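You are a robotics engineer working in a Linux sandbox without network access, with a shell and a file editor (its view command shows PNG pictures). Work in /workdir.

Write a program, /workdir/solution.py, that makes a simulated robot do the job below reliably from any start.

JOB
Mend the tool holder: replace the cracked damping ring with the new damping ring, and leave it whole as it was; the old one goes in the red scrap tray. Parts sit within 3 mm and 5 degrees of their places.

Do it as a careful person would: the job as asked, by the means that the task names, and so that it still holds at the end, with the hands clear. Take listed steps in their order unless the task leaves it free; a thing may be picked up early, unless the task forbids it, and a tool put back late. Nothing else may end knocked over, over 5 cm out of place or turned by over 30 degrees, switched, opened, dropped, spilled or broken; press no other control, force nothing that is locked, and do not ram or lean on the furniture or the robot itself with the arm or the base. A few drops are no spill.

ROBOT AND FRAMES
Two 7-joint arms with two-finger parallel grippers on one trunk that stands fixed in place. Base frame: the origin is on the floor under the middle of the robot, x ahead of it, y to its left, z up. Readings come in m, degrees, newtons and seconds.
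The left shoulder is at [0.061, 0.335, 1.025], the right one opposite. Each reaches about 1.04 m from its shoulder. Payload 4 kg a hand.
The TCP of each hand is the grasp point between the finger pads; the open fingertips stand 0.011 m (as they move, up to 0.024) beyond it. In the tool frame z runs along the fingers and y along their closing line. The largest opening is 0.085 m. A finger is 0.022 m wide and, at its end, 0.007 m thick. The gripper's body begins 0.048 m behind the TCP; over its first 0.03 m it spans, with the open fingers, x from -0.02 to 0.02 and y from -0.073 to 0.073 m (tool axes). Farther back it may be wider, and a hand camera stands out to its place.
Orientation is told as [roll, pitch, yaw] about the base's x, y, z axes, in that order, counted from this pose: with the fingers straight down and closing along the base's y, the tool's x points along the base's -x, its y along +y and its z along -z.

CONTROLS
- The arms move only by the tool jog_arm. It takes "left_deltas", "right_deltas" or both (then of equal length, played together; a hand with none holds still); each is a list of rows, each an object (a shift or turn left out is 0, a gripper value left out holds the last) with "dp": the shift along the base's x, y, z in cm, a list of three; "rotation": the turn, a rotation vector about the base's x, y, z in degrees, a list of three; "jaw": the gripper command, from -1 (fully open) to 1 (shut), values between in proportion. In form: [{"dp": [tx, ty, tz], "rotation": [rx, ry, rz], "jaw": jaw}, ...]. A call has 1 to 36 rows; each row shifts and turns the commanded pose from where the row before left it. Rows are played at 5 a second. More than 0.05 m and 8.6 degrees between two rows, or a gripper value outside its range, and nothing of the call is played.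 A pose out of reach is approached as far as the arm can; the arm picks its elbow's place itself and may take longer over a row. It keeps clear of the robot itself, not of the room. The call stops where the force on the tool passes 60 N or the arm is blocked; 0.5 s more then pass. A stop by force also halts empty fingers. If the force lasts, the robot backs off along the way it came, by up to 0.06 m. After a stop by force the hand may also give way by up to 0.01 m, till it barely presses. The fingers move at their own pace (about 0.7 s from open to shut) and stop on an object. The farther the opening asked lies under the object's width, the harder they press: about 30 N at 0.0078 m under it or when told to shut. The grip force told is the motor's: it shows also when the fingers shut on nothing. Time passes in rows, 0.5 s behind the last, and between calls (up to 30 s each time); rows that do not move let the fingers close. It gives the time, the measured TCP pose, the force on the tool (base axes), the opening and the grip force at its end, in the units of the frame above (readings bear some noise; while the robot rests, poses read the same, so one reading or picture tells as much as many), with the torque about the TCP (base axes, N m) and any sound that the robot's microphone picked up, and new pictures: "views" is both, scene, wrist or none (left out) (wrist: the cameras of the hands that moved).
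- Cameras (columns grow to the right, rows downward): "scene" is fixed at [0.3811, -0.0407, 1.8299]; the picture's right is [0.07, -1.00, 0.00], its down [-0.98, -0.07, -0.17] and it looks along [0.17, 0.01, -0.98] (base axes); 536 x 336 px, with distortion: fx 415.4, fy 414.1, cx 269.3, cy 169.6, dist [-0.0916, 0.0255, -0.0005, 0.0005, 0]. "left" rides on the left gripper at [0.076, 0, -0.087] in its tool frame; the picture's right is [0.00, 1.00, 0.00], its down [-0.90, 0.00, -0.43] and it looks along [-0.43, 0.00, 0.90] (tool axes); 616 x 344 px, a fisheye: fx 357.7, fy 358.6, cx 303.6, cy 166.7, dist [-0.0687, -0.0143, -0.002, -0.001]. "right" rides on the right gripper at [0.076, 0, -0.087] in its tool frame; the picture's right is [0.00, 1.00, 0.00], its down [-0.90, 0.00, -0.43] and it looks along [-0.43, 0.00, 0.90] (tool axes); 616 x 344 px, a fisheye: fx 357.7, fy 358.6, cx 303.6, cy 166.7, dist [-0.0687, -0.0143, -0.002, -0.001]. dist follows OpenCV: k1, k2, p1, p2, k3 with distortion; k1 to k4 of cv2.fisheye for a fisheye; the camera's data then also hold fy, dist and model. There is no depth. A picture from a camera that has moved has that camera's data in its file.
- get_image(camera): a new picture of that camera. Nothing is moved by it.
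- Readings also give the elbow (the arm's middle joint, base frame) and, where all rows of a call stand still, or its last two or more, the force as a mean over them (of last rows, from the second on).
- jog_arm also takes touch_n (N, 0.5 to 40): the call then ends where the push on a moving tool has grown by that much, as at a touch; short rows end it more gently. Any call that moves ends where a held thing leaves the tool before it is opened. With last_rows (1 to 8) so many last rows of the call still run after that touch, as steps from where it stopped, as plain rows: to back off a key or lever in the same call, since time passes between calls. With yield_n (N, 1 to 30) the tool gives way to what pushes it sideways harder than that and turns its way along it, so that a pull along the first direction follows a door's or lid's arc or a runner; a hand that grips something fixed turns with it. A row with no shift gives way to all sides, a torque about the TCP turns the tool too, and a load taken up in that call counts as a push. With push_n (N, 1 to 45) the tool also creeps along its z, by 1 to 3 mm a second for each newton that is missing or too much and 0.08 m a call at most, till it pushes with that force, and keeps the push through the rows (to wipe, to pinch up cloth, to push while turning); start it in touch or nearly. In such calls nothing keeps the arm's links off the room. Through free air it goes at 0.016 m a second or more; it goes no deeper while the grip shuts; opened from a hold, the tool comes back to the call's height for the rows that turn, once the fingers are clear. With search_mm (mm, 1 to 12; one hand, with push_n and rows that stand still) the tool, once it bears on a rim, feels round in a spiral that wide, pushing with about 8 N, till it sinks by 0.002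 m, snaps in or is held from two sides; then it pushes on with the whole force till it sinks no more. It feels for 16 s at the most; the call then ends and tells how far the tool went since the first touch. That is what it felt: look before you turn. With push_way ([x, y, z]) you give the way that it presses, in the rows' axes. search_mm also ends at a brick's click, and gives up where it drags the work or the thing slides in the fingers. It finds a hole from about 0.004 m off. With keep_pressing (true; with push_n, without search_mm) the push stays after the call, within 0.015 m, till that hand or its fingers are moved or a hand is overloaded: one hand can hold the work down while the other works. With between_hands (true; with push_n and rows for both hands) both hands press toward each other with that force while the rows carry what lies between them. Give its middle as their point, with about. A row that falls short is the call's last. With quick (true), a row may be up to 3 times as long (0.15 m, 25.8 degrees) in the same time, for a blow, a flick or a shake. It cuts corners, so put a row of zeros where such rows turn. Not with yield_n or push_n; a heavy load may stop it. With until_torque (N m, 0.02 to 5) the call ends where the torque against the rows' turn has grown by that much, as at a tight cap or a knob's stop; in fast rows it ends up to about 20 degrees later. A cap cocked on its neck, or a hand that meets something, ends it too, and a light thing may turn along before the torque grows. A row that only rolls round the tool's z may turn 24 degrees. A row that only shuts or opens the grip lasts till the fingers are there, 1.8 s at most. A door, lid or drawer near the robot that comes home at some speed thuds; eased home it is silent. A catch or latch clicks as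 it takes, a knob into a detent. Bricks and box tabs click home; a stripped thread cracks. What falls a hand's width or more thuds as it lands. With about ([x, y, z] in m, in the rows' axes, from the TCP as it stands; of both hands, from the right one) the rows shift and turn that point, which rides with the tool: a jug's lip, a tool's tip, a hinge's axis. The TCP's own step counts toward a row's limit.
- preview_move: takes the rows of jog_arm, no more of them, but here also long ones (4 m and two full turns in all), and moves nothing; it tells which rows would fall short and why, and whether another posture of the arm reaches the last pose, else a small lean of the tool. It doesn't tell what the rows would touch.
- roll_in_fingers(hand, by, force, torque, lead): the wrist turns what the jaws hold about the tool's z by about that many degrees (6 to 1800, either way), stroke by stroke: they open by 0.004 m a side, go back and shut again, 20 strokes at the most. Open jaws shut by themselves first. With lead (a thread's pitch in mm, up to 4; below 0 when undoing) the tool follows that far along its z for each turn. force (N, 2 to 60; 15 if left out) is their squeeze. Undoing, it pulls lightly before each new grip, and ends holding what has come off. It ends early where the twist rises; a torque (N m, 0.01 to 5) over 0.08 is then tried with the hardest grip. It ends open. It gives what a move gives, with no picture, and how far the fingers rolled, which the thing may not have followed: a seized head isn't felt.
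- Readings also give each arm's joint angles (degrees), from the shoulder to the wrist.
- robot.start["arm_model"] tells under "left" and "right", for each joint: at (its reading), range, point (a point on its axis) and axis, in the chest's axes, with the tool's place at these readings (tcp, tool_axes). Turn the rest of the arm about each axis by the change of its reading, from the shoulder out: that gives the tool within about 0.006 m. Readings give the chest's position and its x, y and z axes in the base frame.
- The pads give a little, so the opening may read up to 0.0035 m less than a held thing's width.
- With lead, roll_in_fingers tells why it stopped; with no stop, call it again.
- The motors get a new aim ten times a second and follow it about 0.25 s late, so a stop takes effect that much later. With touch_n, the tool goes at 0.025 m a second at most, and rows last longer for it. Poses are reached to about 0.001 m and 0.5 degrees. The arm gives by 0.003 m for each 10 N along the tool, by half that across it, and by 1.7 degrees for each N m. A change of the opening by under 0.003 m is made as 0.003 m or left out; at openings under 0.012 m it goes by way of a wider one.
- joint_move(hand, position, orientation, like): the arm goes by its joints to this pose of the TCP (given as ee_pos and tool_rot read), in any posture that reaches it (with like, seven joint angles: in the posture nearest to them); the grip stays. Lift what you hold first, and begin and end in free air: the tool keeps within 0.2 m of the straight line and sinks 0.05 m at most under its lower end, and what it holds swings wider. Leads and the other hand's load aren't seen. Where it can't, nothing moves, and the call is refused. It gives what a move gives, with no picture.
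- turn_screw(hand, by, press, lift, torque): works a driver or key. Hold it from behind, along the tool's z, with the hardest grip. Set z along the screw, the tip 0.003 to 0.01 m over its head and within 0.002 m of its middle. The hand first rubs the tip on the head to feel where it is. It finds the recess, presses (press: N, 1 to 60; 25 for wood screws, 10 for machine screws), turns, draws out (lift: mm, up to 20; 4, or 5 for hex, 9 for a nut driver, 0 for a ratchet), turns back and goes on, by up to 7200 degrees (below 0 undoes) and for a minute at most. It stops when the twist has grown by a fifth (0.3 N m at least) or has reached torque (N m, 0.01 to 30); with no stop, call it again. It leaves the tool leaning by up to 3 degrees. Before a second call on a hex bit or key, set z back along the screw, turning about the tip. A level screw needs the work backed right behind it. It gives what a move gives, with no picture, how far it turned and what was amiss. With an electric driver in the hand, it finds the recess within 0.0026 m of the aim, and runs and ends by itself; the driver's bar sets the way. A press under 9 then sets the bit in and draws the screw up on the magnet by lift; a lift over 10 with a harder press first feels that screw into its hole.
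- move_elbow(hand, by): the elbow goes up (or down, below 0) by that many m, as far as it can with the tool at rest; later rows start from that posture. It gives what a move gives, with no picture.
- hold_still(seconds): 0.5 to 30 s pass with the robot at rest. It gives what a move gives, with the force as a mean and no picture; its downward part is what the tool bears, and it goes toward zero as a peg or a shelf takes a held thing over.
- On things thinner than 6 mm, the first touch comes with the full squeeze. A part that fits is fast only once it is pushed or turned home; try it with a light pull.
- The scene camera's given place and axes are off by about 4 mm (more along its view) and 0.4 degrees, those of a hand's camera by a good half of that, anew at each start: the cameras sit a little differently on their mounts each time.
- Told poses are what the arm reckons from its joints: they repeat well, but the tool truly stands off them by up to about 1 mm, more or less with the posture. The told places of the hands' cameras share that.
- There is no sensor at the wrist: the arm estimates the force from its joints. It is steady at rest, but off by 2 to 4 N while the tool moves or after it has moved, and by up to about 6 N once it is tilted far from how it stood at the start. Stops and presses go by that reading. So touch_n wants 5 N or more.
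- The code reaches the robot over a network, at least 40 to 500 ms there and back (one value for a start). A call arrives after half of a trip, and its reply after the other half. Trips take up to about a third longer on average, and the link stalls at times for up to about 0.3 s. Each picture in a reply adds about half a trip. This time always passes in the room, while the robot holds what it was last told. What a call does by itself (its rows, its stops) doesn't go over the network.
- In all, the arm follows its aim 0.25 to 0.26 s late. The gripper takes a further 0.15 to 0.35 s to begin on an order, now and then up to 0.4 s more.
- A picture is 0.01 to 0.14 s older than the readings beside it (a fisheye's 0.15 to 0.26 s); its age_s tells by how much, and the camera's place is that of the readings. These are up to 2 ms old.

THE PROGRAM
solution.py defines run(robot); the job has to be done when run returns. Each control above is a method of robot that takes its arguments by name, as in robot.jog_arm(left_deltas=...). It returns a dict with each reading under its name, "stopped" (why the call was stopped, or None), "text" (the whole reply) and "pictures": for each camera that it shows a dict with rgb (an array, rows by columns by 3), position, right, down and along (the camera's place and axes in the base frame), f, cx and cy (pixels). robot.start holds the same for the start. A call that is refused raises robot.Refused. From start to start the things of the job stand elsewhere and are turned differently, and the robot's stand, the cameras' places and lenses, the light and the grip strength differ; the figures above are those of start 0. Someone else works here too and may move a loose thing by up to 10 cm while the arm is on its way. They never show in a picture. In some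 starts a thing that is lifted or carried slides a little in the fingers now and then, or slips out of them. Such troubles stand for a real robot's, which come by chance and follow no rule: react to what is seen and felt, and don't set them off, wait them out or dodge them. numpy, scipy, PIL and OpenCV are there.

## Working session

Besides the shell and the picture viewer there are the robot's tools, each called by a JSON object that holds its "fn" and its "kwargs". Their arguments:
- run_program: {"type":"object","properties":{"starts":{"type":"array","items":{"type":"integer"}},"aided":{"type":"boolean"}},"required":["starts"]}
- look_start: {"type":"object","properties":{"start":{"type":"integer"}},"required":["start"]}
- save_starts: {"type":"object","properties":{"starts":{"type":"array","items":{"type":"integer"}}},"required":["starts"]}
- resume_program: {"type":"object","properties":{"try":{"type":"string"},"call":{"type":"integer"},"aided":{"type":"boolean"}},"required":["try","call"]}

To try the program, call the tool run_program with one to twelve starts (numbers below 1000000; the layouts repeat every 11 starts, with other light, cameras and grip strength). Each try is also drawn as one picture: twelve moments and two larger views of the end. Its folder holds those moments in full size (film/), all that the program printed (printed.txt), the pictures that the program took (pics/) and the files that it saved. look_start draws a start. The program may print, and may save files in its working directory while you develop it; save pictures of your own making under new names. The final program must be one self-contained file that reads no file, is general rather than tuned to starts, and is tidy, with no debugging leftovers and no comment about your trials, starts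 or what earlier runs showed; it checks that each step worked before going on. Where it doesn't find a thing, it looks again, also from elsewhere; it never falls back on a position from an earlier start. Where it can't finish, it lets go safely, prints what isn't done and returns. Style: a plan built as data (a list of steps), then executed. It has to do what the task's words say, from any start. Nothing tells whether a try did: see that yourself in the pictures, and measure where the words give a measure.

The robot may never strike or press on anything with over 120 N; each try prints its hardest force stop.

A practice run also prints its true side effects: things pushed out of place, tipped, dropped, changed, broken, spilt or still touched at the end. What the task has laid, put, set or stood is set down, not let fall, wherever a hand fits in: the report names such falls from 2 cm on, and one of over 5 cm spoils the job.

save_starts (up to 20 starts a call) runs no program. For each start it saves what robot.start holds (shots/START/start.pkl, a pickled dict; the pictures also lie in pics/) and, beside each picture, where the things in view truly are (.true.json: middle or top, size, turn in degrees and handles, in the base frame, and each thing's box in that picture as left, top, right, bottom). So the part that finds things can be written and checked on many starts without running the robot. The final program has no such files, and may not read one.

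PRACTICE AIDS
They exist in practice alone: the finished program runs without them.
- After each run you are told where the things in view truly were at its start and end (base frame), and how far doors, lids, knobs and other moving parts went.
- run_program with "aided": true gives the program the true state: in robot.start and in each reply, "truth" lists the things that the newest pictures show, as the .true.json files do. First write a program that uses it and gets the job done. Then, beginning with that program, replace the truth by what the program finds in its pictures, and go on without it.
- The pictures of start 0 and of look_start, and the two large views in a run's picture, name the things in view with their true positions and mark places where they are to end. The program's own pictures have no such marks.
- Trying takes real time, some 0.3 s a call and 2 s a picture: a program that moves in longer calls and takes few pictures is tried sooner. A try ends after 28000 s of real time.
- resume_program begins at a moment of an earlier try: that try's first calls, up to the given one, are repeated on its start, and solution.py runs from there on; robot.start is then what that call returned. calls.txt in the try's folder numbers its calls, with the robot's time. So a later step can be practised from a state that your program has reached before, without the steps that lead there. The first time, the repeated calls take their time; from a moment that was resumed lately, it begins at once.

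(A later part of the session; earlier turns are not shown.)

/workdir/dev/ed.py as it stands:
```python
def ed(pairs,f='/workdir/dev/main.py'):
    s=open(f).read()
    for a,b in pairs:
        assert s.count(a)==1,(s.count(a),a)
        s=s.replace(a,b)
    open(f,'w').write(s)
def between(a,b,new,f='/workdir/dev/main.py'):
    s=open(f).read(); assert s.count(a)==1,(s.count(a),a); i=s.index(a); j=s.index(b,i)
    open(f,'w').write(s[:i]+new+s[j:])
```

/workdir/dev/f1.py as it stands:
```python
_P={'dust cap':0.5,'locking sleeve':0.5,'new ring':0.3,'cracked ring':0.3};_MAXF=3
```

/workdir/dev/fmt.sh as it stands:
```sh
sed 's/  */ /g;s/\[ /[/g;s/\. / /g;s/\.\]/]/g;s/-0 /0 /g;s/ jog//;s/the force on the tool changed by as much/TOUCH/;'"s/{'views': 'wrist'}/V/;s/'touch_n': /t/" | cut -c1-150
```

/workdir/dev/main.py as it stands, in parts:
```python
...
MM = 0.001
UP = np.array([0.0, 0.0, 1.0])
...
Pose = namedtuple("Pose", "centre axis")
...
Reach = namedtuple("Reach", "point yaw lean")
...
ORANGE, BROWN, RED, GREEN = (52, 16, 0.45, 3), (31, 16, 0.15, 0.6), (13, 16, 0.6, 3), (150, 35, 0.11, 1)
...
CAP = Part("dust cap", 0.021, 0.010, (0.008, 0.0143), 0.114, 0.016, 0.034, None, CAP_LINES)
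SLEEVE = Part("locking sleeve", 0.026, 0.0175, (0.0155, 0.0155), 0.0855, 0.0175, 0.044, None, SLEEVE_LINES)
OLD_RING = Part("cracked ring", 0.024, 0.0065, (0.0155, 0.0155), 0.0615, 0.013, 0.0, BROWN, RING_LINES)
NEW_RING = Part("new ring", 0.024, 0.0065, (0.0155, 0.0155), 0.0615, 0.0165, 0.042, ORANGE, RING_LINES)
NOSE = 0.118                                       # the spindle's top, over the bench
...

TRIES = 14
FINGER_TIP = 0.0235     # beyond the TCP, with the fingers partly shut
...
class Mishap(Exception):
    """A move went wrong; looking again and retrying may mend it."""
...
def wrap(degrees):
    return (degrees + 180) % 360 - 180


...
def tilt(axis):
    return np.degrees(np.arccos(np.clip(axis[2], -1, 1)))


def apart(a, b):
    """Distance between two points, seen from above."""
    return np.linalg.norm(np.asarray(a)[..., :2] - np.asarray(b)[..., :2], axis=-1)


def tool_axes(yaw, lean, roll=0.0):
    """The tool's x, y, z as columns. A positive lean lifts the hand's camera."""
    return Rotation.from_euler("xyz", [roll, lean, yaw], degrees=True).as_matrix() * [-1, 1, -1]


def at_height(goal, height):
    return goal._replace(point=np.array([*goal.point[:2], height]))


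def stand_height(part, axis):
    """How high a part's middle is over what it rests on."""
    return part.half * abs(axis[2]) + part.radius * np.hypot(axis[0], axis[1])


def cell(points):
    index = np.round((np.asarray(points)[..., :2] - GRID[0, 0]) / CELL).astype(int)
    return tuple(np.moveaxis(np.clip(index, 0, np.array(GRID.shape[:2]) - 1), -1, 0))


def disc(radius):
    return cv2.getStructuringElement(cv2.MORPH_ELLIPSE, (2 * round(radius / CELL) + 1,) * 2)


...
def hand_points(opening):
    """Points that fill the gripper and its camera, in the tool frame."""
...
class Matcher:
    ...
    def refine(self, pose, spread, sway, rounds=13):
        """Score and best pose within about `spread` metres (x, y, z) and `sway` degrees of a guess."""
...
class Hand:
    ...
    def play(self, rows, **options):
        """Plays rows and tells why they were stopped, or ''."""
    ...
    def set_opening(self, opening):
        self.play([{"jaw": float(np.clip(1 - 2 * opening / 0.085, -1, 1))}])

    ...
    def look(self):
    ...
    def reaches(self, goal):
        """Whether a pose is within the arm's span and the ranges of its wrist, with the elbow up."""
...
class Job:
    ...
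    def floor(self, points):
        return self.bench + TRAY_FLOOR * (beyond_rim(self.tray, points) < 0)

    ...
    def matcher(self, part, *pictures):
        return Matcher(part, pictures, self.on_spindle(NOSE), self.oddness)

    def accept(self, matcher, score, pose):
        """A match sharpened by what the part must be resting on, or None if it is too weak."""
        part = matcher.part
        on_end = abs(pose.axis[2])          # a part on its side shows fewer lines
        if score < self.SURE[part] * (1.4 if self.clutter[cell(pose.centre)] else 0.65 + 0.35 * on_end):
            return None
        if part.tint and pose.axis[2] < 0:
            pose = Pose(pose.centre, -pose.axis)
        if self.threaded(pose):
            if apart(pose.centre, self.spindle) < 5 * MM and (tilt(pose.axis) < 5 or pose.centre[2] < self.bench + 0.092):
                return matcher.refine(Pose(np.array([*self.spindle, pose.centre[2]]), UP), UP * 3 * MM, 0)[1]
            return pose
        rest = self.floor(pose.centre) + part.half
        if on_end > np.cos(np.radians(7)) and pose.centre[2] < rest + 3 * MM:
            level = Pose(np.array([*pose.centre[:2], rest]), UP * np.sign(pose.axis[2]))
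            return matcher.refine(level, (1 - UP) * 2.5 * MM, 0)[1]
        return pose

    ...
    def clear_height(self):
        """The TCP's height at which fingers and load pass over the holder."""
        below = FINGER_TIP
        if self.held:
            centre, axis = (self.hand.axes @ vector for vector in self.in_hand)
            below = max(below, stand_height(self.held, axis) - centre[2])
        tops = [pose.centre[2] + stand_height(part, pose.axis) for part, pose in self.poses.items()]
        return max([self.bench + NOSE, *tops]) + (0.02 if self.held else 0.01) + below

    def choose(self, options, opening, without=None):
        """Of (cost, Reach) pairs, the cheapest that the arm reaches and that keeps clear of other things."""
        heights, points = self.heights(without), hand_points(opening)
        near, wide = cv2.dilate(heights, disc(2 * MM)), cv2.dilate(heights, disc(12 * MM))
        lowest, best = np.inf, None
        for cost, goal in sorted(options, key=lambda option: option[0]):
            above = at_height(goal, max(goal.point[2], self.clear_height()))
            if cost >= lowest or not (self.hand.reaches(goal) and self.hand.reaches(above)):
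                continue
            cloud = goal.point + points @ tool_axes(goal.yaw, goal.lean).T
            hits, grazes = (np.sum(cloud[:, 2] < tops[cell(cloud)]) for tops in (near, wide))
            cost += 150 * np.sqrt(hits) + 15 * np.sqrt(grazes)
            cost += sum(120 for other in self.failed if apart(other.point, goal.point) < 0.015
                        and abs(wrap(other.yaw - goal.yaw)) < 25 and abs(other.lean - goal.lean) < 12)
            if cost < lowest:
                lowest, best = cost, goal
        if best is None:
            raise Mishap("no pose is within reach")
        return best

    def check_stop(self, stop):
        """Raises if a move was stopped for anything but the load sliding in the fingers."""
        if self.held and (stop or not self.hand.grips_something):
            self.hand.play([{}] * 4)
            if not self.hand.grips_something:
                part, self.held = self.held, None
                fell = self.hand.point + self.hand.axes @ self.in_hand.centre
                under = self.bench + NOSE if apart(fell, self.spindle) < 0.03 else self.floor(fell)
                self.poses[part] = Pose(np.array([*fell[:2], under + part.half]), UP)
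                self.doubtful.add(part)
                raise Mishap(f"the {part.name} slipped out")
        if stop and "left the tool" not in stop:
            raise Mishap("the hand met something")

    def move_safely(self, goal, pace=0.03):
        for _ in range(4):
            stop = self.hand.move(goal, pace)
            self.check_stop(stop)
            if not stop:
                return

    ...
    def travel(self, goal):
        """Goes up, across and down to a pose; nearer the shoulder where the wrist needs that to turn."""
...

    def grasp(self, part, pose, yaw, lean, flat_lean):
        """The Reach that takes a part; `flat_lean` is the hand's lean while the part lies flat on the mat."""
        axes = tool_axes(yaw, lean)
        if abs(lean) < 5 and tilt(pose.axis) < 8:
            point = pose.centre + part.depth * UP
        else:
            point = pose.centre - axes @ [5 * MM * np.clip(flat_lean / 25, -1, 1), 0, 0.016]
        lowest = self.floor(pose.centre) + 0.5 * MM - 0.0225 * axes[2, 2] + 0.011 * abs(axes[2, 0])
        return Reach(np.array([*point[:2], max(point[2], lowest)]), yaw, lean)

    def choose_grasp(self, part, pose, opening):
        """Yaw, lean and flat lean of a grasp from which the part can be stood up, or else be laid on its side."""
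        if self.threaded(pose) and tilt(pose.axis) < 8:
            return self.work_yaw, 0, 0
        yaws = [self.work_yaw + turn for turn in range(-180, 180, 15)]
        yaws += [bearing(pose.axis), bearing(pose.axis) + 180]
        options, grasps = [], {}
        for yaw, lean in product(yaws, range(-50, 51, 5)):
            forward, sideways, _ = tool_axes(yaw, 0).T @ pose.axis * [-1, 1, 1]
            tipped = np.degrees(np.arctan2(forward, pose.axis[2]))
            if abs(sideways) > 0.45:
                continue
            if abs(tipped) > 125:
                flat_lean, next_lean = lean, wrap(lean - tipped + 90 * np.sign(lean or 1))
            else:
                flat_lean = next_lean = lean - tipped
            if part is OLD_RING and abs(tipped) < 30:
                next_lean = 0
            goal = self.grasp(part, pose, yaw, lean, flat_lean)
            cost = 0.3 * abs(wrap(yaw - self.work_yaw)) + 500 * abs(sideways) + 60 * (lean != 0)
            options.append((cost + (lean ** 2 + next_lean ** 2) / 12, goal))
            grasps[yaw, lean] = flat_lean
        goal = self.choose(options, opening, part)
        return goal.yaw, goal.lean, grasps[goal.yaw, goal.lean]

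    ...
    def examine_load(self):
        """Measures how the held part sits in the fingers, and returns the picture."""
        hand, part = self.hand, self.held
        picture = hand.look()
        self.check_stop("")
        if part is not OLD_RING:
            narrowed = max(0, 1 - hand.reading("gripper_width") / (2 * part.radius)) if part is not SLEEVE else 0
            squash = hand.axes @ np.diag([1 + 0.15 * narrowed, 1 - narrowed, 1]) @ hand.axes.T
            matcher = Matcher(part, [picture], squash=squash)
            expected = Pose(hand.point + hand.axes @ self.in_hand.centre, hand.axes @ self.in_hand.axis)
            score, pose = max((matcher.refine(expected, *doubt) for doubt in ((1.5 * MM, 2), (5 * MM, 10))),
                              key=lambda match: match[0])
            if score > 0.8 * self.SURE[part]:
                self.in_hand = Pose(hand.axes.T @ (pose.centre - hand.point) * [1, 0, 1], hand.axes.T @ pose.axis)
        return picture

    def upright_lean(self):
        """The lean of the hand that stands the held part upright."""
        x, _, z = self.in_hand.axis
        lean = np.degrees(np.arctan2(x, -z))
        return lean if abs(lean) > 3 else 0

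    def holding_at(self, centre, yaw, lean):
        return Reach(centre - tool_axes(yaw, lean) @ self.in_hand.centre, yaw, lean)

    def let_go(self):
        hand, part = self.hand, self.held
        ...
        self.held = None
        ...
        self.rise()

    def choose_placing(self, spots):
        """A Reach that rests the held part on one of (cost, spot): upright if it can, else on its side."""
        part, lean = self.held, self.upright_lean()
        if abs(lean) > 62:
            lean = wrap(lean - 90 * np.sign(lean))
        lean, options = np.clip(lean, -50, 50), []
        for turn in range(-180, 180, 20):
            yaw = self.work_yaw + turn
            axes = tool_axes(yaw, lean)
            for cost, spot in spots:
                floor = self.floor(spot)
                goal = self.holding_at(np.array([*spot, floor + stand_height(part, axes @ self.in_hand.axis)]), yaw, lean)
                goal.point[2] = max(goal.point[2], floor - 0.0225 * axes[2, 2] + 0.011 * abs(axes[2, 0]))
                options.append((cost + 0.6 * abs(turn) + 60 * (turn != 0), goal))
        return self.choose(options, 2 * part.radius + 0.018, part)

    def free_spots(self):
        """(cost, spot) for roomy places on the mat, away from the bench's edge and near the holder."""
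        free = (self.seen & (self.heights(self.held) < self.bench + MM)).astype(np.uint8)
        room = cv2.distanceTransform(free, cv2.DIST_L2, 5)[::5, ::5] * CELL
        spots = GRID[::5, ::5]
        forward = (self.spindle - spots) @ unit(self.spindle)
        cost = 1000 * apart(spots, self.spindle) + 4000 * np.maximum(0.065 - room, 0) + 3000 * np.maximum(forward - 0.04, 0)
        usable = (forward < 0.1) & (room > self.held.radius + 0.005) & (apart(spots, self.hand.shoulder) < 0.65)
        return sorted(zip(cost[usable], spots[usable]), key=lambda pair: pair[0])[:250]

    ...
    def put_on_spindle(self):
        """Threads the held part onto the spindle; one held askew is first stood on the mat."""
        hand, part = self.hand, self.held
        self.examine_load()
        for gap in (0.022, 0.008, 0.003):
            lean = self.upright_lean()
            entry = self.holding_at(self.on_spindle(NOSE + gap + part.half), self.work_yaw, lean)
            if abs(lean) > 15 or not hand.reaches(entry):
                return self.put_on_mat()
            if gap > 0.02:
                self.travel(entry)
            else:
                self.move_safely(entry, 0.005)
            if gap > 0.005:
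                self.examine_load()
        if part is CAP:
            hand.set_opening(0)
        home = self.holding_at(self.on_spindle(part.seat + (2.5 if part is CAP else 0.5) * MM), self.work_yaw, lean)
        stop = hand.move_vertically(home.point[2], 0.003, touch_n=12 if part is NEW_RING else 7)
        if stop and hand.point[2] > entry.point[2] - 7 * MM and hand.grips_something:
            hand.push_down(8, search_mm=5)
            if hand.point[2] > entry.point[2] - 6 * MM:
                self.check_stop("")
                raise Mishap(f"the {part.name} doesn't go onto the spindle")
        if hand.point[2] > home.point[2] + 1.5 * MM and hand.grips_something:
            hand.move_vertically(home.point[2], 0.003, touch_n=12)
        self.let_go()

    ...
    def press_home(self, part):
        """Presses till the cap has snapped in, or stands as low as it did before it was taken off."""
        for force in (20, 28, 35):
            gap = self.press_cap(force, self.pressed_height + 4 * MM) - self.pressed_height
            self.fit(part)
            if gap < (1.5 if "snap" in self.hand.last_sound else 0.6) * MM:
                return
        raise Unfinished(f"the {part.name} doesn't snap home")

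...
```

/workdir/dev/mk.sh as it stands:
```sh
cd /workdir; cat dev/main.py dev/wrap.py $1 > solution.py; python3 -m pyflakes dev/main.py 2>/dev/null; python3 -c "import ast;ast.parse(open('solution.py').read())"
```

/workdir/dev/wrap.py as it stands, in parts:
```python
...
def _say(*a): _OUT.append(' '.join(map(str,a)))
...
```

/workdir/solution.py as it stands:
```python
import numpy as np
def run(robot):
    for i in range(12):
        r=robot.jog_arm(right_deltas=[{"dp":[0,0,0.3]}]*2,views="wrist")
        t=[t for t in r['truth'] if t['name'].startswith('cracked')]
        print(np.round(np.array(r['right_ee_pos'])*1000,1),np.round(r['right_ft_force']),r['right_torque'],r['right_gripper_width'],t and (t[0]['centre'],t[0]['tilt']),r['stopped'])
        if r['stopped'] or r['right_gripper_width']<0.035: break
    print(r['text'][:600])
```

```bash
cd /workdir && grep -E 'FAULT|SEARCH|INSPECT|REC|CHANGES|HELD|!!|== |T dust' runs/026_start3/log.txt | sed -n '22,150p' | sh dev/fmt.sh | awk '{ if ($1=="T") {last=$0} else { if (last) print last; last=""; print } }' | head -75
```

```text
 INSPECT dust cap [676.5 284.3 860.8] tilt 180 dir 0 ERR [-1.5 0.3 0.8] ttilt 180
== take dust cap
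 REC dust cap [2.41, 2.42] [676.2 284.5 860.8] tilt 180 dir 0 ERR [-1.8 0.5 0.8] ttilt 180
 T dust cap [0.678, 0.284, 0.872] yaw 83.0 tilt 180
!! FAULT dust cap 0 9
 T dust cap [0.678, 0.284, 0.86] yaw 86.0 tilt 180
!! the dust cap slipped out; trying again
 SEARCH dust cap 1 2.86@676,284,861/180 2.86@676,284,861/179 2.86@676,284,861/179 2.85@676,284,861/179
 SEARCH dust cap 2 2.68@676,285,860/180 2.67@676,285,860/180 2.67@676,285,860/180 2.67@676,285,860/180
 INSPECT dust cap [676.2 284.6 860.8] tilt 180 dir 0 ERR [-1.8 0.6 0.8] ttilt 180
== take dust cap
 REC dust cap [2.49, 2.41] [675.9 284.3 860.8] tilt 180 dir 0 ERR [-2.1 0.3 0.8] ttilt 180
 T dust cap [0.679, 0.283, 0.998] yaw 85.0 tilt 180
 HELD dust cap [0.78, 0.72] [0.8 0.1 20.9] lean -135 [676.1 283.6 998.5] tilt 180 dir 179 ERR [-1.9 0.6 0.5] ttilt 180
 T dust cap [0.699, 0.237, 0.995] yaw 169.0 tilt 90
 HELD dust cap [1.63, 1.68] [3.4 0 19.7] lean -132 [699.5 240.2 996.5] tilt 86 dir -102 ERR [0.5 3.2 1.5] ttilt 90
 T dust cap [0.701, 0.237, 0.87] yaw -171.0 tilt 90
 REC dust cap [1.1] [699.8 237.9 871.8] tilt 90 dir -81 ERR [-1.2 0.9 1.8] ttilt 90
== take dust cap
 REC dust cap [1.49] [699.4 237.6 871.1] tilt 90 dir -80 ERR [-1.6 0.6 1.1] ttilt 90
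 T dust cap [0.7, 0.238, 1.008] yaw -171.0 tilt 90
 HELD dust cap [0.92, 0.89] [6.4 0 14.8] lean 80 [700.2 236.3 1010.2] tilt 90 dir -80 ERR [0.2 -1.7 2.2] ttilt 90
 T dust cap [0.661, 0.276, 1.008] yaw -110.0 tilt 90
 HELD dust cap [1.79, 1.77] [6.9 0 12 ] lean 83 [663.3 275.2 1012.5] tilt 93 dir -20 ERR [2.3 -0.8 5.5] ttilt 90
 T dust cap [0.663, 0.275, 0.87] yaw -111.0 tilt 90
 REC dust cap [1.53] [662 275 871.9] tilt 89 dir -21 ERR [-1 0 1.9] ttilt 90
== take dust cap
 REC dust cap [2.28] [661.9 274.6 871.2] tilt 90 dir -21 ERR [-1.1 -0.4 1.2] ttilt 90
 T dust cap [0.663, 0.275, 1.008] yaw -111.0 tilt 90
 HELD dust cap [1.37, 1.33] [5.1 0 17.3] lean 80 [661.9 275.1 1008.9] tilt 90 dir -21 ERR [-1.1 0.1 0.9] ttilt 90
 T dust cap [0.688, 0.249, 1.009] yaw -170.0 tilt 90
 HELD dust cap [0.93, 0.91] [5.7 0 16.9] lean 80 [687.6 249.1 1010.1] tilt 90 dir -80 ERR [-0.4 0.1 1.1] ttilt 90
 T dust cap [0.688, 0.249, 0.87] yaw -170.0 tilt 90
 REC dust cap [1.19] [687.3 249.5 871.7] tilt 90 dir -80 ERR [-0.7 0.5 1.7] ttilt 90
== take dust cap
 REC dust cap [1.94] [687 249.2 870.6] tilt 89 dir -80 ERR [-1 0.2 0.6] ttilt 90
 T dust cap [0.687, 0.249, 1.007] yaw -170.0 tilt 90
 HELD dust cap [1.55, 1.54] [6.3 0 15.3] lean 72 [687.6 248.1 1010.1] tilt 92 dir -80 ERR [0.6 -1.9 2.1] ttilt 90
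 T dust cap [0.7, 0.252, 1.008] yaw 169.0 tilt 88
 HELD dust cap [1.25, 1.25] [5.8 0 16.7] lean 70 [699.6 251 1008.8] tilt 89 dir -100 ERR [-0.4 -1 0.8] ttilt 88
 T dust cap [0.701, 0.251, 0.87] yaw 170.0 tilt 90
 REC dust cap [0.91] [699 251.9 871.9] tilt 90 dir -101 ERR [-1 0.9 1.9] ttilt 90
== take dust cap
 REC dust cap [1.56] [699.3 251.2 870.5] tilt 90 dir -100 ERR [-0.7 0.2 0.5] ttilt 90
 T dust cap [0.699, 0.251, 1.009] yaw 169.0 tilt 90
 HELD dust cap [2.34, 2.22] [6.8 0 14.6] lean 62 [698.6 249.2 1010.8] tilt 92 dir -100 ERR [-0.4 -1.8 1.8] ttilt 90
 T dust cap [0.702, 0.238, 1.02] yaw -125.0 tilt 10
 HELD dust cap [1.97, 1.92] [6.6 0 12.8] lean 63 [698.9 238.7 1023.5] tilt 13 dir -29 ERR [-3.1 0.7 3.5] ttilt 10
 T dust cap [0.698, 0.238, 0.87] yaw -10.0 tilt 90
 REC dust cap [0.8] [696.3 238.1 871.8] tilt 90 dir 81 ERR [-1.7 0.1 1.8] ttilt 90
== take dust cap
 REC dust cap [0.81] [696.7 238.4 871.9] tilt 90 dir 79 ERR [-1.3 0.4 1.9] ttilt 90
 T dust cap [0.697, 0.237, 1.008] yaw -10.0 tilt 90
 HELD dust cap [1.0, 0.95] [-6.2 0 17.1] lean -45 [696.7 237.8 1007.8] tilt 91 dir 81 ERR [-0.3 0.8 -0.2] ttilt 90
 T dust cap [0.688, 0.251, 1.016] yaw 156.0 tilt 1
 HELD dust cap [1.22, 1.22] [-5.7 0 17.1] lean -45 [688 250.5 1017.5] tilt 1 dir 136 ERR [0 -0.5 0.5] ttilt 1
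 T dust cap [0.688, 0.251, 0.86] yaw 155.0 tilt 0
 REC dust cap [2.47, 2.47] [687.1 251.7 860.8] tilt 0 dir 0 ERR [-0.9 0.7 0.8] ttilt 0
== park locking sleeve
 REC locking sleeve [2.14, 1.84] [618.7 140.3 935 ] tilt 0 dir 0 ERR [-1.3 0.3 -1 ] ttilt 0
== take locking sleeve
 HELD locking sleeve [3.42, 3.41] [1 0 15] lean 0 [619.3 140.1 1008.9] tilt 1 dir -30 ERR [-0.7 0.1 1.9] ttilt 0
 HELD locking sleeve [3.42, 3.42] [1 0 15] lean 0 [687.1 337.5 1006.9] tilt 1 dir -63 ERR [-0.9 -0.5 1.9] ttilt 0
 REC locking sleeve [1.77, 1.7] [687.3 337.9 868.3] tilt 0 dir 0 ERR [-0.7 -0.1 0.3] ttilt 0
== scrap cracked ring
 REC cracked ring [2.36, 2.35] [618.7 140.3 910.5] tilt 0 dir 0 ERR [-1.3 0.3 -1.5] ttilt 0
== take cracked ring
 REC cracked ring [4.58, 4.56] [556.4 271.4 861.3] tilt 0 dir 0 ERR [-1.6 0.4 0.3] ttilt 0
== fit new ring
 REC new ring [4.64, 4.63] [560.5 15.7 857.3] tilt 0 dir 0 ERR [-1.5 0.7 0.3] ttilt 0
== take new ring
 REC new ring [4.53, 4.5] [560.7 15 857.3] tilt 0 dir 0 ERR [-1.3 0 0.3] ttilt 0
 HELD new ring [4.08, 4.07] [-0.2 0 16.8] lean 0 [560.5 15 995.8] tilt 1 dir 6 ERR [-1.5 0 0.8] ttilt 0
 HELD new ring [4.0, 3.99] [-0.1 0 17.2] lean 0 [619.1 139.9 997.6] tilt 1 dir -7 ERR [-1.9 0.9 0.6] ttilt 0
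 HELD new ring [4.04, 4.02] [-0.4 0 17.2] lean 0 [618.9 140.8 983.1] tilt 1 dir 5 ERR [-1.1 0.8 0.1] ttilt 0
```

```bash
cd /workdir && n=$(grep -n 'lean 63' runs/026_start3/log.txt | cut -d: -f1); sed -n "$((n-3)),$((n+22))p" runs/026_start3/log.txt | sh dev/fmt.sh; echo;  n=$(grep -n 'lean -131' runs/026_start2/log.txt | cut -d: -f1); sed -n "$((n-9)),$((n+12))p" runs/026_start2/log.txt | sh dev/fmt.sh
```

```text
183 441.9 [685.6 243.7 1026.8] [0 50 160] F [2 1 -2] w 36.7 gf 12.1 
 T dust cap [0.702, 0.238, 1.02] yaw -125.0 tilt 10
184 443.1 [685.7 243.6 1026.7] [0 50 160] F [2 1 -3] w 36.7 gf 12.6 V 
 HELD dust cap [1.97, 1.92] [6.6 0 12.8] lean 63 [698.9 238.7 1023.5] tilt 13 dir -29 ERR [-3.1 0.7 3.5] ttilt 10
185 450.2 [699.6 238.9 1013.3] [0 -27 -100] F [2 1 -2] w 36.7 gf 12.6 
 T dust cap [0.699, 0.237, 0.995] yaw -11.0 tilt 87
186 452.4 [697.9 238.9 903.6] [0 -28 -100] F [3 2 -1] w 36.7 gf 12.3 
 T dust cap [0.698, 0.237, 0.886] yaw -11.0 tilt 87
187 454.5 [698.5 239.2 888.7] [0 -28 -100] F [1 2 -1] w 36.7 gf 12.9 {t6} TOUCH 
 T dust cap [0.698, 0.237, 0.871] yaw -11.0 tilt 87
188 456.1 [698.5 239.2 888.7] [0 -28 -100] F [1 2 -1] w 58.5 gf 0.1 
 T dust cap [0.698, 0.238, 0.87] yaw -10.0 tilt 90
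189 458.5 [698.4 238.8 1001.8] [0 -28 -100] F [1 1 -3] w 58.5 gf 0.0 
190 460.1 [698.6 238.5 1002.6] [0 -28 -100] F [1 2 -1] w 75.1 gf 0.0 
 PREVIEW left hand would fall short: row 2, 3, 4, 5, 6, 7, 8 (row 2: joint 4, 6 at its end (1 is at the shoulder); shor
191 462.3 [658.3 244.1 1002.3] [0 -28 -100] F [3 1 -2] w 75.1 gf 0.1 
192 466.5 [658.9 246.6 1008.6] [0 0 159] F [2 1 -3] w 75.1 gf 0.0 
193 467.9 [698.1 238.8 1008.8] [0 0 159] F [2 0 -2] w 75.1 gf 0.0 
194 469.1 [698 238.7 1009.1] [0 0 159] F [2 0 -2] w 75.1 gf 0.0 V 
 REC dust cap [0.8] [696.3 238.1 871.8] tilt 90 dir 81 ERR [-1.7 0.1 1.8] ttilt 90
== take dust cap
195 470.9 [698 238.7 1008.9] [0 0 159] F [2 0 -2] w 60.5 gf 0.1 
196 475.4 [698.3 245.1 1002.4] [0 45 81] F [3 2 -3] w 60.5 gf 0.0 
197 477.2 [697.2 246.5 937.1] [0 45 81] F [2 2 -2] w 60.5 gf 0.1 
198 478.4 [697.2 246.3 937.2] [0 45 81] F [2 2 -2] w 60.5 gf 0.0 V 
 REC dust cap [0.81] [696.7 238.4 871.9] tilt 90 dir 79 ERR [-1.3 0.4 1.9] ttilt 90

 70 188.6 [386.2 -536.8 886.7] [0 45 -152] F [-2 -1 -2] w 36.8 gf 13.8 the held thing left the tool 
 71 190.2 [386.3 -536.8 886.7] [0 45 -152] F [-1 -1 -2] w 36.8 gf 14.0 
 72 192.8 [386 -536.2 1013 ] [0 45 -152] F [-2 -3 -4] w 36.8 gf 13.6 
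 T dust cap [0.399, -0.529, 0.986] yaw 89.0 tilt 180
 73 194.0 [386.1 -536.4 1012.6] [0 45 -152] F [-2 -3 -3] w 36.8 gf 14.3 V 
 HELD dust cap [0.36, 0.14] [-0.1 -0.2 20.2] lean -135 [398.5 -529.5 998.2] tilt 180 dir 157 ERR [-0.5 -0.5 12.2] ttilt 180
 74 200.4 [313 -529.9 1012.4] [0 -45 164] F [1 2 0] w 36.8 gf 14.3 
 T dust cap [0.287, -0.523, 0.998] yaw 74.0 tilt 90
 75 201.6 [312.9 -529.9 1012.6] [0 -45 164] F [1 2 0] w 36.8 gf 13.7 V 
 HELD dust cap [1.53, 1.5] [3.3 0 16.7] lean -131 [303.8 -527.2 998.5] tilt 86 dir 164 ERR [16.8 -4.2 0.5] ttilt 90
 76 203.7 [312.8 -529.9 1024 ] [0 -45 163] F [-1 4 -2] w 36.8 gf 13.8 
 T dust cap [0.287, -0.523, 1.009] yaw 74.0 tilt 90
 77 205.2 [313.9 -529.4 1024.3] [0 -42 164] F [0 3 0] w 36.8 gf 13.7 
 T dust cap [0.289, -0.522, 1.008] yaw 72.0 tilt 93
 78 207.1 [312.4 -529.2 916.6] [0 -42 164] F [0 4 1] w 32.3 gf 0.1 the held thing left the tool; the comman 
 T dust cap [0.271, -0.521, 0.871] yaw 80.0 tilt 107
 79 208.8 [312.4 -529 916.8] [0 -42 164] F [0 3 1] w 32.3 gf 0.0 
 T dust cap [0.277, -0.521, 0.87] yaw 84.0 tilt 90
!! the dust cap slipped out; trying again
 80 210.8 [312.5 -528.8 1002.1] [0 -42 164] F [-1 3 -1] w 32.3 gf 0.0 
 81 212.6 [312.6 -528.9 1001.9] [0 -42 164] F [-1 3 -1] w 74.9 gf 0.0 
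 82 215.3 [304 -526.6 1009 ] [0 0 163] F [0 0 0] w 74.9 gf 0.0 
```

```bash
cd /workdir && for f in runs/02[2-6]_*/log.txt; do echo "$f $(grep -E 'T locking.*tilt ([2-9][0-9]|1[0-9][0-9])' $f | awk '{print $NF}' | uniq | tr '\n' ' ')"; done | awk 'NF>1'; python3 - <<'E'
import sys; sys.path.insert(0,'dev')
from ed import *
F='dev/main.py'
between('''    def choose(self, options, opening, without=None):''','''    def move_safely(''','''    def choose(self, options, opening, without=None):
        """Of (cost, Reach, later Reaches) tuples, the cheapest Reach that is in range and clear of other things."""
        heights, points, top = self.heights(without), hand_points(opening), self.clear_height()
        near, wide = cv2.dilate(heights, disc(2 * MM)), cv2.dilate(heights, disc(12 * MM))

        def risk(goal):
            if not (self.hand.reaches(goal) and self.hand.reaches(at_height(goal, max(goal.point[2], top)))):
                return np.inf
            cloud = goal.point + points @ tool_axes(goal.yaw, goal.lean).T
            hits, grazes = (np.sum(cloud[:, 2] < tops[cell(cloud)]) for tops in (near, wide))
            failures = sum(apart(other.point, goal.point) < 0.015 and abs(wrap(other.yaw - goal.yaw)) < 25
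                           and abs(other.lean - goal.lean) < 12 for other in self.failed)
            return 150 * np.sqrt(hits) + 15 * np.sqrt(grazes) + 120 * failures

        lowest, best = np.inf, None
        for cost, *goals in sorted(options, key=lambda option: option[0]):
            for goal in goals:
                cost += risk(goal) if cost < lowest else 0
            if cost < lowest:
                lowest, best = cost, goals[0]
        if best is None:
            raise Mishap("no pose is within reach")
        return best

    def check_stop(self, stop):
        """Raises if a move was stopped for anything but the load sliding in the fingers."""
        hand, part = self.hand, self.held
        blocked = stop and "left the tool" not in stop
        if part and (stop or not hand.grips_something):
            hand.play([{}] * 4)
            load = self.load()
            at_spindle = apart(load.centre, self.spindle) < 0.03
            if not hand.grips_something:
                under = self.bench + NOSE if at_spindle else self.floor(load.centre)
                self.held, self.poses[part] = None, Pose(np.array([*load.centre[:2], under + part.half]), UP)
                self.doubtful.add(part)
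                raise Mishap(f"the {part.name} slipped out")
            if blocked and at_spindle and load.centre[2] < self.bench + NOSE + part.half:
                self.let_go()
                raise Mishap(f"the {part.name} sticks on the spindle")
        if blocked:
            raise Mishap("the hand met something")

''',F)
between('''    def choose_placing(self, spots):''','''    def free_spots(''','''    def choose_placing(self, spots):
        """A Reach that rests the held part on one of (cost, spot): upright, or else on its side for a new grasp."""
        part, lean, options = self.held, self.upright_lean(), []
        side = np.sign(lean) * (abs(lean) > 72)
        lean = np.clip(wrap(lean - 90 * side), -50, 50)
        for turn, (cost, spot) in product(range(-180, 180, 20), spots):
            yaw = self.work_yaw + turn
            axis = tool_axes(yaw, lean) @ self.in_hand.axis
            rest = Pose(np.array([*spot, self.floor(spot) + stand_height(part, axis)]), axis)
            goal = self.off_the_floor(self.holding_at(rest.centre, yaw, lean), spot)
            later = [self.grasp(part, rest, yaw, -45 * side, 45 * side)] if side else []
            options.append((cost + 0.6 * abs(turn) + 60 * (turn != 0), goal, *later))
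        return self.choose(options, 2 * part.radius + 0.018, part)

''',F)
ed([('''    def grasp(self, part, pose, yaw, lean, flat_lean):
        """The Reach that takes a part; `flat_lean` is the hand's lean while the part lies flat on the mat."""
        axes = tool_axes(yaw, lean)
        if abs(lean) < 5 and tilt(pose.axis) < 8:
            point = pose.centre + part.depth * UP
        else:
            point = pose.centre - axes @ [5 * MM * np.clip(flat_lean / 25, -1, 1), 0, 0.016]
        lowest = self.floor(pose.centre) + 0.5 * MM - 0.0225 * axes[2, 2] + 0.011 * abs(axes[2, 0])
        return Reach(np.array([*point[:2], max(point[2], lowest)]), yaw, lean)
''','''    def off_the_floor(self, goal, spot):
        """Raises a Reach till the fingertips stay over the mat or the tray's floor."""
        lean = np.radians(goal.lean)
        return at_height(goal, max(goal.point[2], self.floor(spot) + 0.023 * np.cos(lean) + 0.011 * abs(np.sin(lean))))

    def grasp(self, part, pose, yaw, lean, flat_lean):
        """The Reach that takes a part; `flat_lean` is the hand's lean while the part lies flat on the mat."""
        if abs(lean) < 5 and tilt(pose.axis) < 8:
            point = pose.centre + part.depth * UP
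        else:
            point = pose.centre - tool_axes(yaw, lean) @ [5 * MM * np.clip(flat_lean / 25, -1, 1), 0, 0.016]
        return self.off_the_floor(Reach(point, yaw, lean), pose.centre)
'''),
('''            cost = 0.3 * abs(wrap(yaw - self.work_yaw)) + 500 * abs(sideways) + 60 * (lean != 0)
            options.append((cost + (lean ** 2 + next_lean ** 2) / 12, goal))
''','''            cost = 0.3 * abs(wrap(yaw - self.work_yaw)) + 500 * abs(sideways) + 60 * (lean != 0)
            options.append((cost + (lean ** 2 + next_lean ** 2) / 12 + 150 * (abs(next_lean) > 62), goal))
'''),
('''    def upright_lean(self):''','''    def load(self):
        """The held part's pose."""
        return Pose(self.hand.point + self.hand.axes @ self.in_hand.centre, self.hand.axes @ self.in_hand.axis)

    def upright_lean(self):'''),
('''            expected = Pose(hand.point + hand.axes @ self.in_hand.centre, hand.axes @ self.in_hand.axis)
            score, pose = max((matcher.refine(expected, *doubt)''','''            score, pose = max((matcher.refine(self.load(), *doubt)'''),
('''        hand, part = self.hand, self.held
        self.poses[part] = Pose(hand.point + hand.axes @ self.in_hand.centre, hand.axes @ self.in_hand.axis)
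        self.held = None
        hand.set_opening(2 * part.radius + 0.016)
''','''        part, self.held = self.held, None
        self.poses[part] = self.load()
        self.hand.set_opening(2 * part.radius + 0.016)
'''),
('''            centre, axis = (self.hand.axes @ vector for vector in self.in_hand)
            below = max(below, stand_height(self.held, axis) - centre[2])
''','''            centre, axis = self.load()
            below = max(below, self.hand.point[2] - centre[2] + stand_height(self.held, axis))
'''),
('''        if part is CAP:
            hand.set_opening(0)
''',''),
('''0.0615, 0.013, 0.0, BROWN''','''0.0615, 0.013, 0.037, BROWN'''),
('''0.65 + 0.35 * on_end''','''0.55 + 0.45 * on_end'''),
('''(1.5 if "snap" in''','''(2.5 if "snap" in'''),
('''        if part is not OLD_RING:
            narrowed''','''        if part is not OLD_RING:
            narrowed'''),
('TRIES = 14','TRIES = 16'),
],F)
E
python3 -m pyflakes dev/main.py; sh dev/mk.sh dev/f1.py
```

```text
runs/026_start17/log.txt 90 32 
python3.13: No module named pyflakes
```

```bash
cd /workdir && cat > dev/f2.py <<'E'
# practice only: topple parts on purpose, and stand some on their heads
_S=dict(top=set(),inv=set(),blind=False)
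_TOP={'dust cap':0.5,'locking sleeve':1.0,'new ring':0.0,'cracked ring':0.0};_INV=0.5
_sd=Job.set_down
def _set_down(j,goal):
    n=j.held.name
    if n not in _S['top']:
        _S['top'].add(n)
        if _F['rng'].random()<_TOP[n]:
            _say('!! FAULT topple',n)
            opts=[(_F['rng'].random()*300,Reach(np.array([*goal.point[:2],j.bench+0.085]),j.work_yaw+t,62)) for t in range(-180,180,20)]
            j.travel(j.choose(opts,0.07,j.held)); j.hand.set_opening(0.075); j.check_stop('left the tool')
    _sd(j,goal); _S['blind']=False
Job.set_down=_set_down
_cg=Job.choose_grasp
def _choose_grasp(j,part,pose,opening):
    _S['flip']=False
    if abs(pose.axis[2])<0.3 and part.name not in _S['inv']:
        _S['inv'].add(part.name)
        if _F['rng'].random()<_INV: _say('!! FAULT invert',part.name); _S['flip']=True; pose=Pose(pose.centre,-pose.axis)
    return _cg(j,part,pose,opening)
Job.choose_grasp=_choose_grasp
_tk=Job.take
def _take(j,part):
    _tk(j,part)
    if _S['flip']: j.in_hand=Pose(j.in_hand.centre,-j.in_hand.axis); _S['blind']=True
Job.take=_take
_el=Job.examine_load
Job.examine_load=lambda j: j.hand.look() if _S['blind'] else _el(j)
_lg=Job.let_go
def _let_go(j):
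    part=j.held; _lg(j)
    if _S['blind']: j.doubtful.add(part); _S['blind']=False
Job.let_go=_let_go
E
sh dev/mk.sh dev/f2.py
```

```text
(no output)
```

{"fn": "run_program", "kwargs": {"starts": [3,2,1,6,4], "aided": true}}

```text
start 3: the program ran to its end; ended at 600 s after 313 calls; force stops 0; side effects: none; picture: runs/028_start3/film.png
truly, at the start (base frame, m): new damping ring middle [0.562, 0.015, 0.857], turned 50.0 degrees; locking sleeve middle [0.62, 0.14, 0.936], turned -90.0 degrees; dust cap middle [0.62, 0.14, 0.964], turned -90.0 degrees; scrap tray top [0.56, 0.275, 0.854], turned -90.0 degrees; red scrap tray middle [0.56, 0.275, 0.861], turned -90.0 degrees; face gear middle [0.655, -0.11, 0.857], turned -90.0 degrees; grease brush middle [0.495, -0.32, 0.858], turned -90.0 degrees; scorched armature middle [0.57, -0.3, 0.871], turned -90.0 degrees; new armature middle [0.645, -0.3, 0.871], turned -90.0 degrees
truly, at the end (base frame, m): new damping ring middle [0.62, 0.14, 0.912], turned 51.0 degrees; locking sleeve middle [0.62, 0.14, 0.936], turned 81.0 degrees; dust cap middle [0.62, 0.14, 0.964], turned -27.0 degrees; cracked damping ring middle [0.557, 0.272, 0.861], turned -90.0 degrees; scrap tray top [0.56, 0.275, 0.854], turned -90.0 degrees; red scrap tray middle [0.56, 0.275, 0.861], turned -90.0 degrees
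truly, parts that move: ball bearing started in its seat slides from 0 (shut) to 6 (open) mm: 0 at the start, 0 to 0 on the way, 0 at the end; press ram slides from 0 (shut) to 32 (open) mm: 0 at the start, 0 to 0 on the way, 0 at the end; crank gear in the case turns from 0 (shut) to 360 (open) degrees: -0 at the start, -0 to -0 on the way, -0 at the end; press lever turns from 0 (shut) to 140 (open) degrees: -0 at the start, -0 to -0 on the way, -0 at the end; fuse test key slides from 0 (shut) to 2 (open) mm: -0 at the start, -0 to -0 on the way, -0 at the end; armature tester switch turns from -9 (shut) to 9 (open) degrees: -9 at the start, -9 to -9 on the way, -9 at the end; hammer armature turns from 0 (shut) to 360 (open) degrees: -0 at the start, -0 to -0 on the way, -0 at the end
98s   the dust cap slipped out; trying again
227s   the locking sleeve slipped out; trying again
598s The holder is mended and the cracked ring is in the scrap tray.

start 2: the program ran to its end; ended at 488 s after 262 calls; force stops 0; side effects: none; picture: runs/028_start2/film.png
truly, at the start (base frame, m): new damping ring middle [0.545, -0.438, 0.857], turned -149.0 degrees; locking sleeve middle [0.431, -0.445, 0.936], turned -135.0 degrees; dust cap middle [0.431, -0.445, 0.964], turned -135.0 degrees; cracked damping ring middle [0.431, -0.445, 0.912], turned -135.0 degrees; scrap tray top [0.484, -0.307, 0.854], turned -135.0 degrees; face gear middle [0.279, -0.647, 0.857], turned -135.0 degrees; press ram middle [0.509, -0.82, 1.042], slid to 0.0 (shut 0.0, open 0.032); red scrap tray middle [0.484, -0.307, 0.861], turned -135.0 degrees; ball bearing started in its seat middle [0.336, -0.76, 0.872], slid to 0.0 (shut 0.0, open 0.006); motor end shield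 middle [0.336, -0.76, 0.86], turned -135.0 degrees; press lever middle [0.522, -0.903, 1.176], turned to -0.0 degrees (shut 0.0, open 140.0)
truly, at the end (base frame, m): new damping ring middle [0.431, -0.445, 0.912], turned -149.0 degrees; locking sleeve middle [0.432, -0.445, 0.936], turned -107.0 degrees; dust cap middle [0.431, -0.445, 0.964], turned -125.0 degrees; cracked damping ring middle [0.482, -0.313, 0.86], turned -60.0 degrees; scrap tray top [0.484, -0.307, 0.854], turned -135.0 degrees; red scrap tray middle [0.484, -0.307, 0.861], turned -135.0 degrees; face gear middle [0.279, -0.647, 0.857], turned -135.0 degrees
truly, parts that move: press ram slides from 0 (shut) to 32 (open) mm: 0 at the start, 0 to 0 on the way, 0 at the end; ball bearing started in its seat slides from 0 (shut) to 6 (open) mm: 0 at the start, 0 to 0 on the way, 0 at the end; press lever turns from 0 (shut) to 140 (open) degrees: -0 at the start, -0 to -0 on the way, -0 at the end; fuse test key slides from 0 (shut) to 2 (open) mm: -0 at the start, -0 to -0 on the way, -0 at the end; armature tester switch turns from -9 (shut) to 9 (open) degrees: -9 at the start, -9 to -9 on the way, -9 at the end
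122s   the locking sleeve slipped out; trying again
171s   the cracked ring slipped out; trying again
220s   the cracked ring slipped out; trying again
485s The holder is mended and the cracked ring is in the scrap tray.

start 1: the program ran to its end; ended at 526 s after 287 calls; force stops 0; side effects: none; picture: runs/028_start1/film.png
truly, at the start (base frame, m): new damping ring middle [0.607, 0.001, 0.857], turned -71.0 degrees; locking sleeve middle [0.52, -0.01, 0.936], turned -90.0 degrees; dust cap middle [0.52, -0.01, 0.964], turned -90.0 degrees; cracked damping ring middle [0.52, -0.01, 0.912], turned -90.0 degrees; scrap tray top [0.46, 0.125, 0.854], turned -90.0 degrees; red scrap tray middle [0.46, 0.125, 0.861], turned -90.0 degrees; face gear middle [0.555, -0.26, 0.857], turned -90.0 degrees; scorched armature middle [0.47, -0.45, 0.871], turned -90.0 degrees
truly, at the end (base frame, m): new damping ring middle [0.52, -0.01, 0.912], turned -59.0 degrees; locking sleeve middle [0.52, -0.01, 0.936], turned -154.0 degrees; dust cap middle [0.52, -0.01, 0.964], turned 154.0 degrees; cracked damping ring middle [0.457, 0.122, 0.861], turned -88.0 degrees; scrap tray top [0.46, 0.125, 0.854], turned -90.0 degrees; red scrap tray middle [0.46, 0.125, 0.861], turned -90.0 degrees; face gear middle [0.555, -0.26, 0.857], turned -90.0 degrees
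truly, parts that move: ball bearing started in its seat slides from 0 (shut) to 6 (open) mm: 0 at the start, 0 to 0 on the way, 0 at the end; press ram slides from 0 (shut) to 32 (open) mm: 0 at the start, 0 to 0 on the way, 0 at the end; press lever turns from 0 (shut) to 140 (open) degrees: -0 at the start, -0 to -0 on the way, -0 at the end; fuse test key slides from 0 (shut) to 2 (open) mm: -0 at the start, -0 to -0 on the way, -0 at the end; armature tester switch turns from -9 (shut) to 9 (open) degrees: -9 at the start, -9 to -9 on the way, -9 at the end
91s   the dust cap slipped out; trying again
249s   the locking sleeve slipped out; trying again
524s The holder is mended and the cracked ring is in the scrap tray.

start 6: the program ran to its end; ended at 450 s after 233 calls; force stops 0; side effects: none; picture: runs/028_start6/film.png
truly, at the start (base frame, m): new damping ring middle [0.658, 0.04, 0.857], turned 140.0 degrees; locking sleeve middle [0.67, 0.14, 0.936], turned -90.0 degrees; dust cap middle [0.67, 0.14, 0.964], turned -90.0 degrees; cracked damping ring middle [0.67, 0.14, 0.912], turned -90.0 degrees; scrap tray top [0.61, 0.275, 0.854], turned -90.0 degrees; red scrap tray middle [0.61, 0.275, 0.861], turned -90.0 degrees; grease brush middle [0.545, -0.32, 0.858], turned -90.0 degrees; scorched armature middle [0.62, -0.3, 0.871], turned -90.0 degrees; face gear middle [0.705, -0.11, 0.857], turned -90.0 degrees
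truly, at the end (base frame, m): new damping ring middle [0.658, 0.04, 0.857], turned 140.0 degrees; locking sleeve middle [0.601, 0.388, 0.867], turned -146.0 degrees; dust cap middle [0.686, 0.389, 0.86], turned -91.0 degrees; cracked damping ring middle [0.67, 0.139, 0.912], turned -90.0 degrees; scrap tray top [0.61, 0.275, 0.854], turned -90.0 degrees; red scrap tray middle [0.61, 0.275, 0.861], turned -90.0 degrees
truly, parts that move: ball bearing started in its seat slides from 0 (shut) to 6 (open) mm: 0 at the start, 0 to 0 on the way, 0 at the end; press ram slides from 0 (shut) to 32 (open) mm: 0 at the start, 0 to 0 on the way, 0 at the end; hammer armature turns from 0 (shut) to 360 (open) degrees: -0 at the start, -0 to -0 on the way, -0 at the end; crank gear in the case turns from 0 (shut) to 360 (open) degrees: -0 at the start, -0 to -0 on the way, -0 at the end
143s   the locking sleeve slipped out; trying again
212s   the locking sleeve slipped out; trying again
252s   the locking sleeve has moved; trying again
266s   the locking sleeve has moved; trying again
282s   the locking sleeve has moved; trying again
297s   the locking sleeve has moved; trying again
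312s   the locking sleeve has moved; trying again
327s   the locking sleeve has moved; trying again
341s   the locking sleeve has moved; trying again
357s   the locking sleeve has moved; trying again
372s   the locking sleeve has moved; trying again
386s   the locking sleeve has moved; trying again
401s   the locking sleeve has moved; trying again
415s   the locking sleeve has moved; trying again
430s   the locking sleeve has moved; trying again
444s   the locking sleeve has moved; trying again
444s Stopped: the locking sleeve isn't in its place after 16 tries. Not done: take off the locking sleeve; put the cracked ring in the scrap tray; fit the new ring; fit the locking sleeve; fit the dust cap; press the dust cap home; see that the cracked ring is still in the tray.

start 4: the program ran to its end; ended at 588 s after 324 calls; force stops 0; side effects: none; picture: runs/028_start4/film.png
truly, at the start (base frame, m): new damping ring middle [0.492, -0.173, 0.857], turned -20.0 degrees; locking sleeve middle [0.57, -0.06, 0.936], turned -90.0 degrees; dust cap middle [0.57, -0.06, 0.964], turned -90.0 degrees; cracked damping ring middle [0.57, -0.06, 0.912], turned -90.0 degrees; scrap tray top [0.51, 0.075, 0.854], turned -90.0 degrees; red scrap tray middle [0.51, 0.075, 0.861], turned -90.0 degrees; face gear middle [0.605, -0.31, 0.857], turned -90.0 degrees
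truly, at the end (base frame, m): new damping ring middle [0.57, -0.06, 0.912], turned -21.0 degrees; locking sleeve middle [0.57, -0.06, 0.936], turned 170.0 degrees; dust cap middle [0.57, -0.06, 0.964], turned -89.0 degrees; cracked damping ring middle [0.509, 0.073, 0.861], turned -92.0 degrees; scrap tray top [0.51, 0.075, 0.854], turned -90.0 degrees; red scrap tray middle [0.51, 0.075, 0.861], turned -90.0 degrees; face gear middle [0.605, -0.31, 0.857], turned -90.0 degrees
truly, parts that move: ball bearing started in its seat slides from 0 (shut) to 6 (open) mm: 0 at the start, 0 to 0 on the way, 0 at the end; fuse test key slides from 0 (shut) to 2 (open) mm: -0 at the start, -0 to -0 on the way, -0 at the end; armature tester switch turns from -9 (shut) to 9 (open) degrees: -9 at the start, -9 to -9 on the way, -9 at the end; press ram slides from 0 (shut) to 32 (open) mm: 0 at the start, 0 to 0 on the way, 0 at the end; press lever turns from 0 (shut) to 140 (open) degrees: -0 at the start, -0 to -0 on the way, -0 at the end
133s   the locking sleeve slipped out; trying again
288s   no pose is within reach; trying again
585s The holder is mended and the cracked ring is in the scrap tray.
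```

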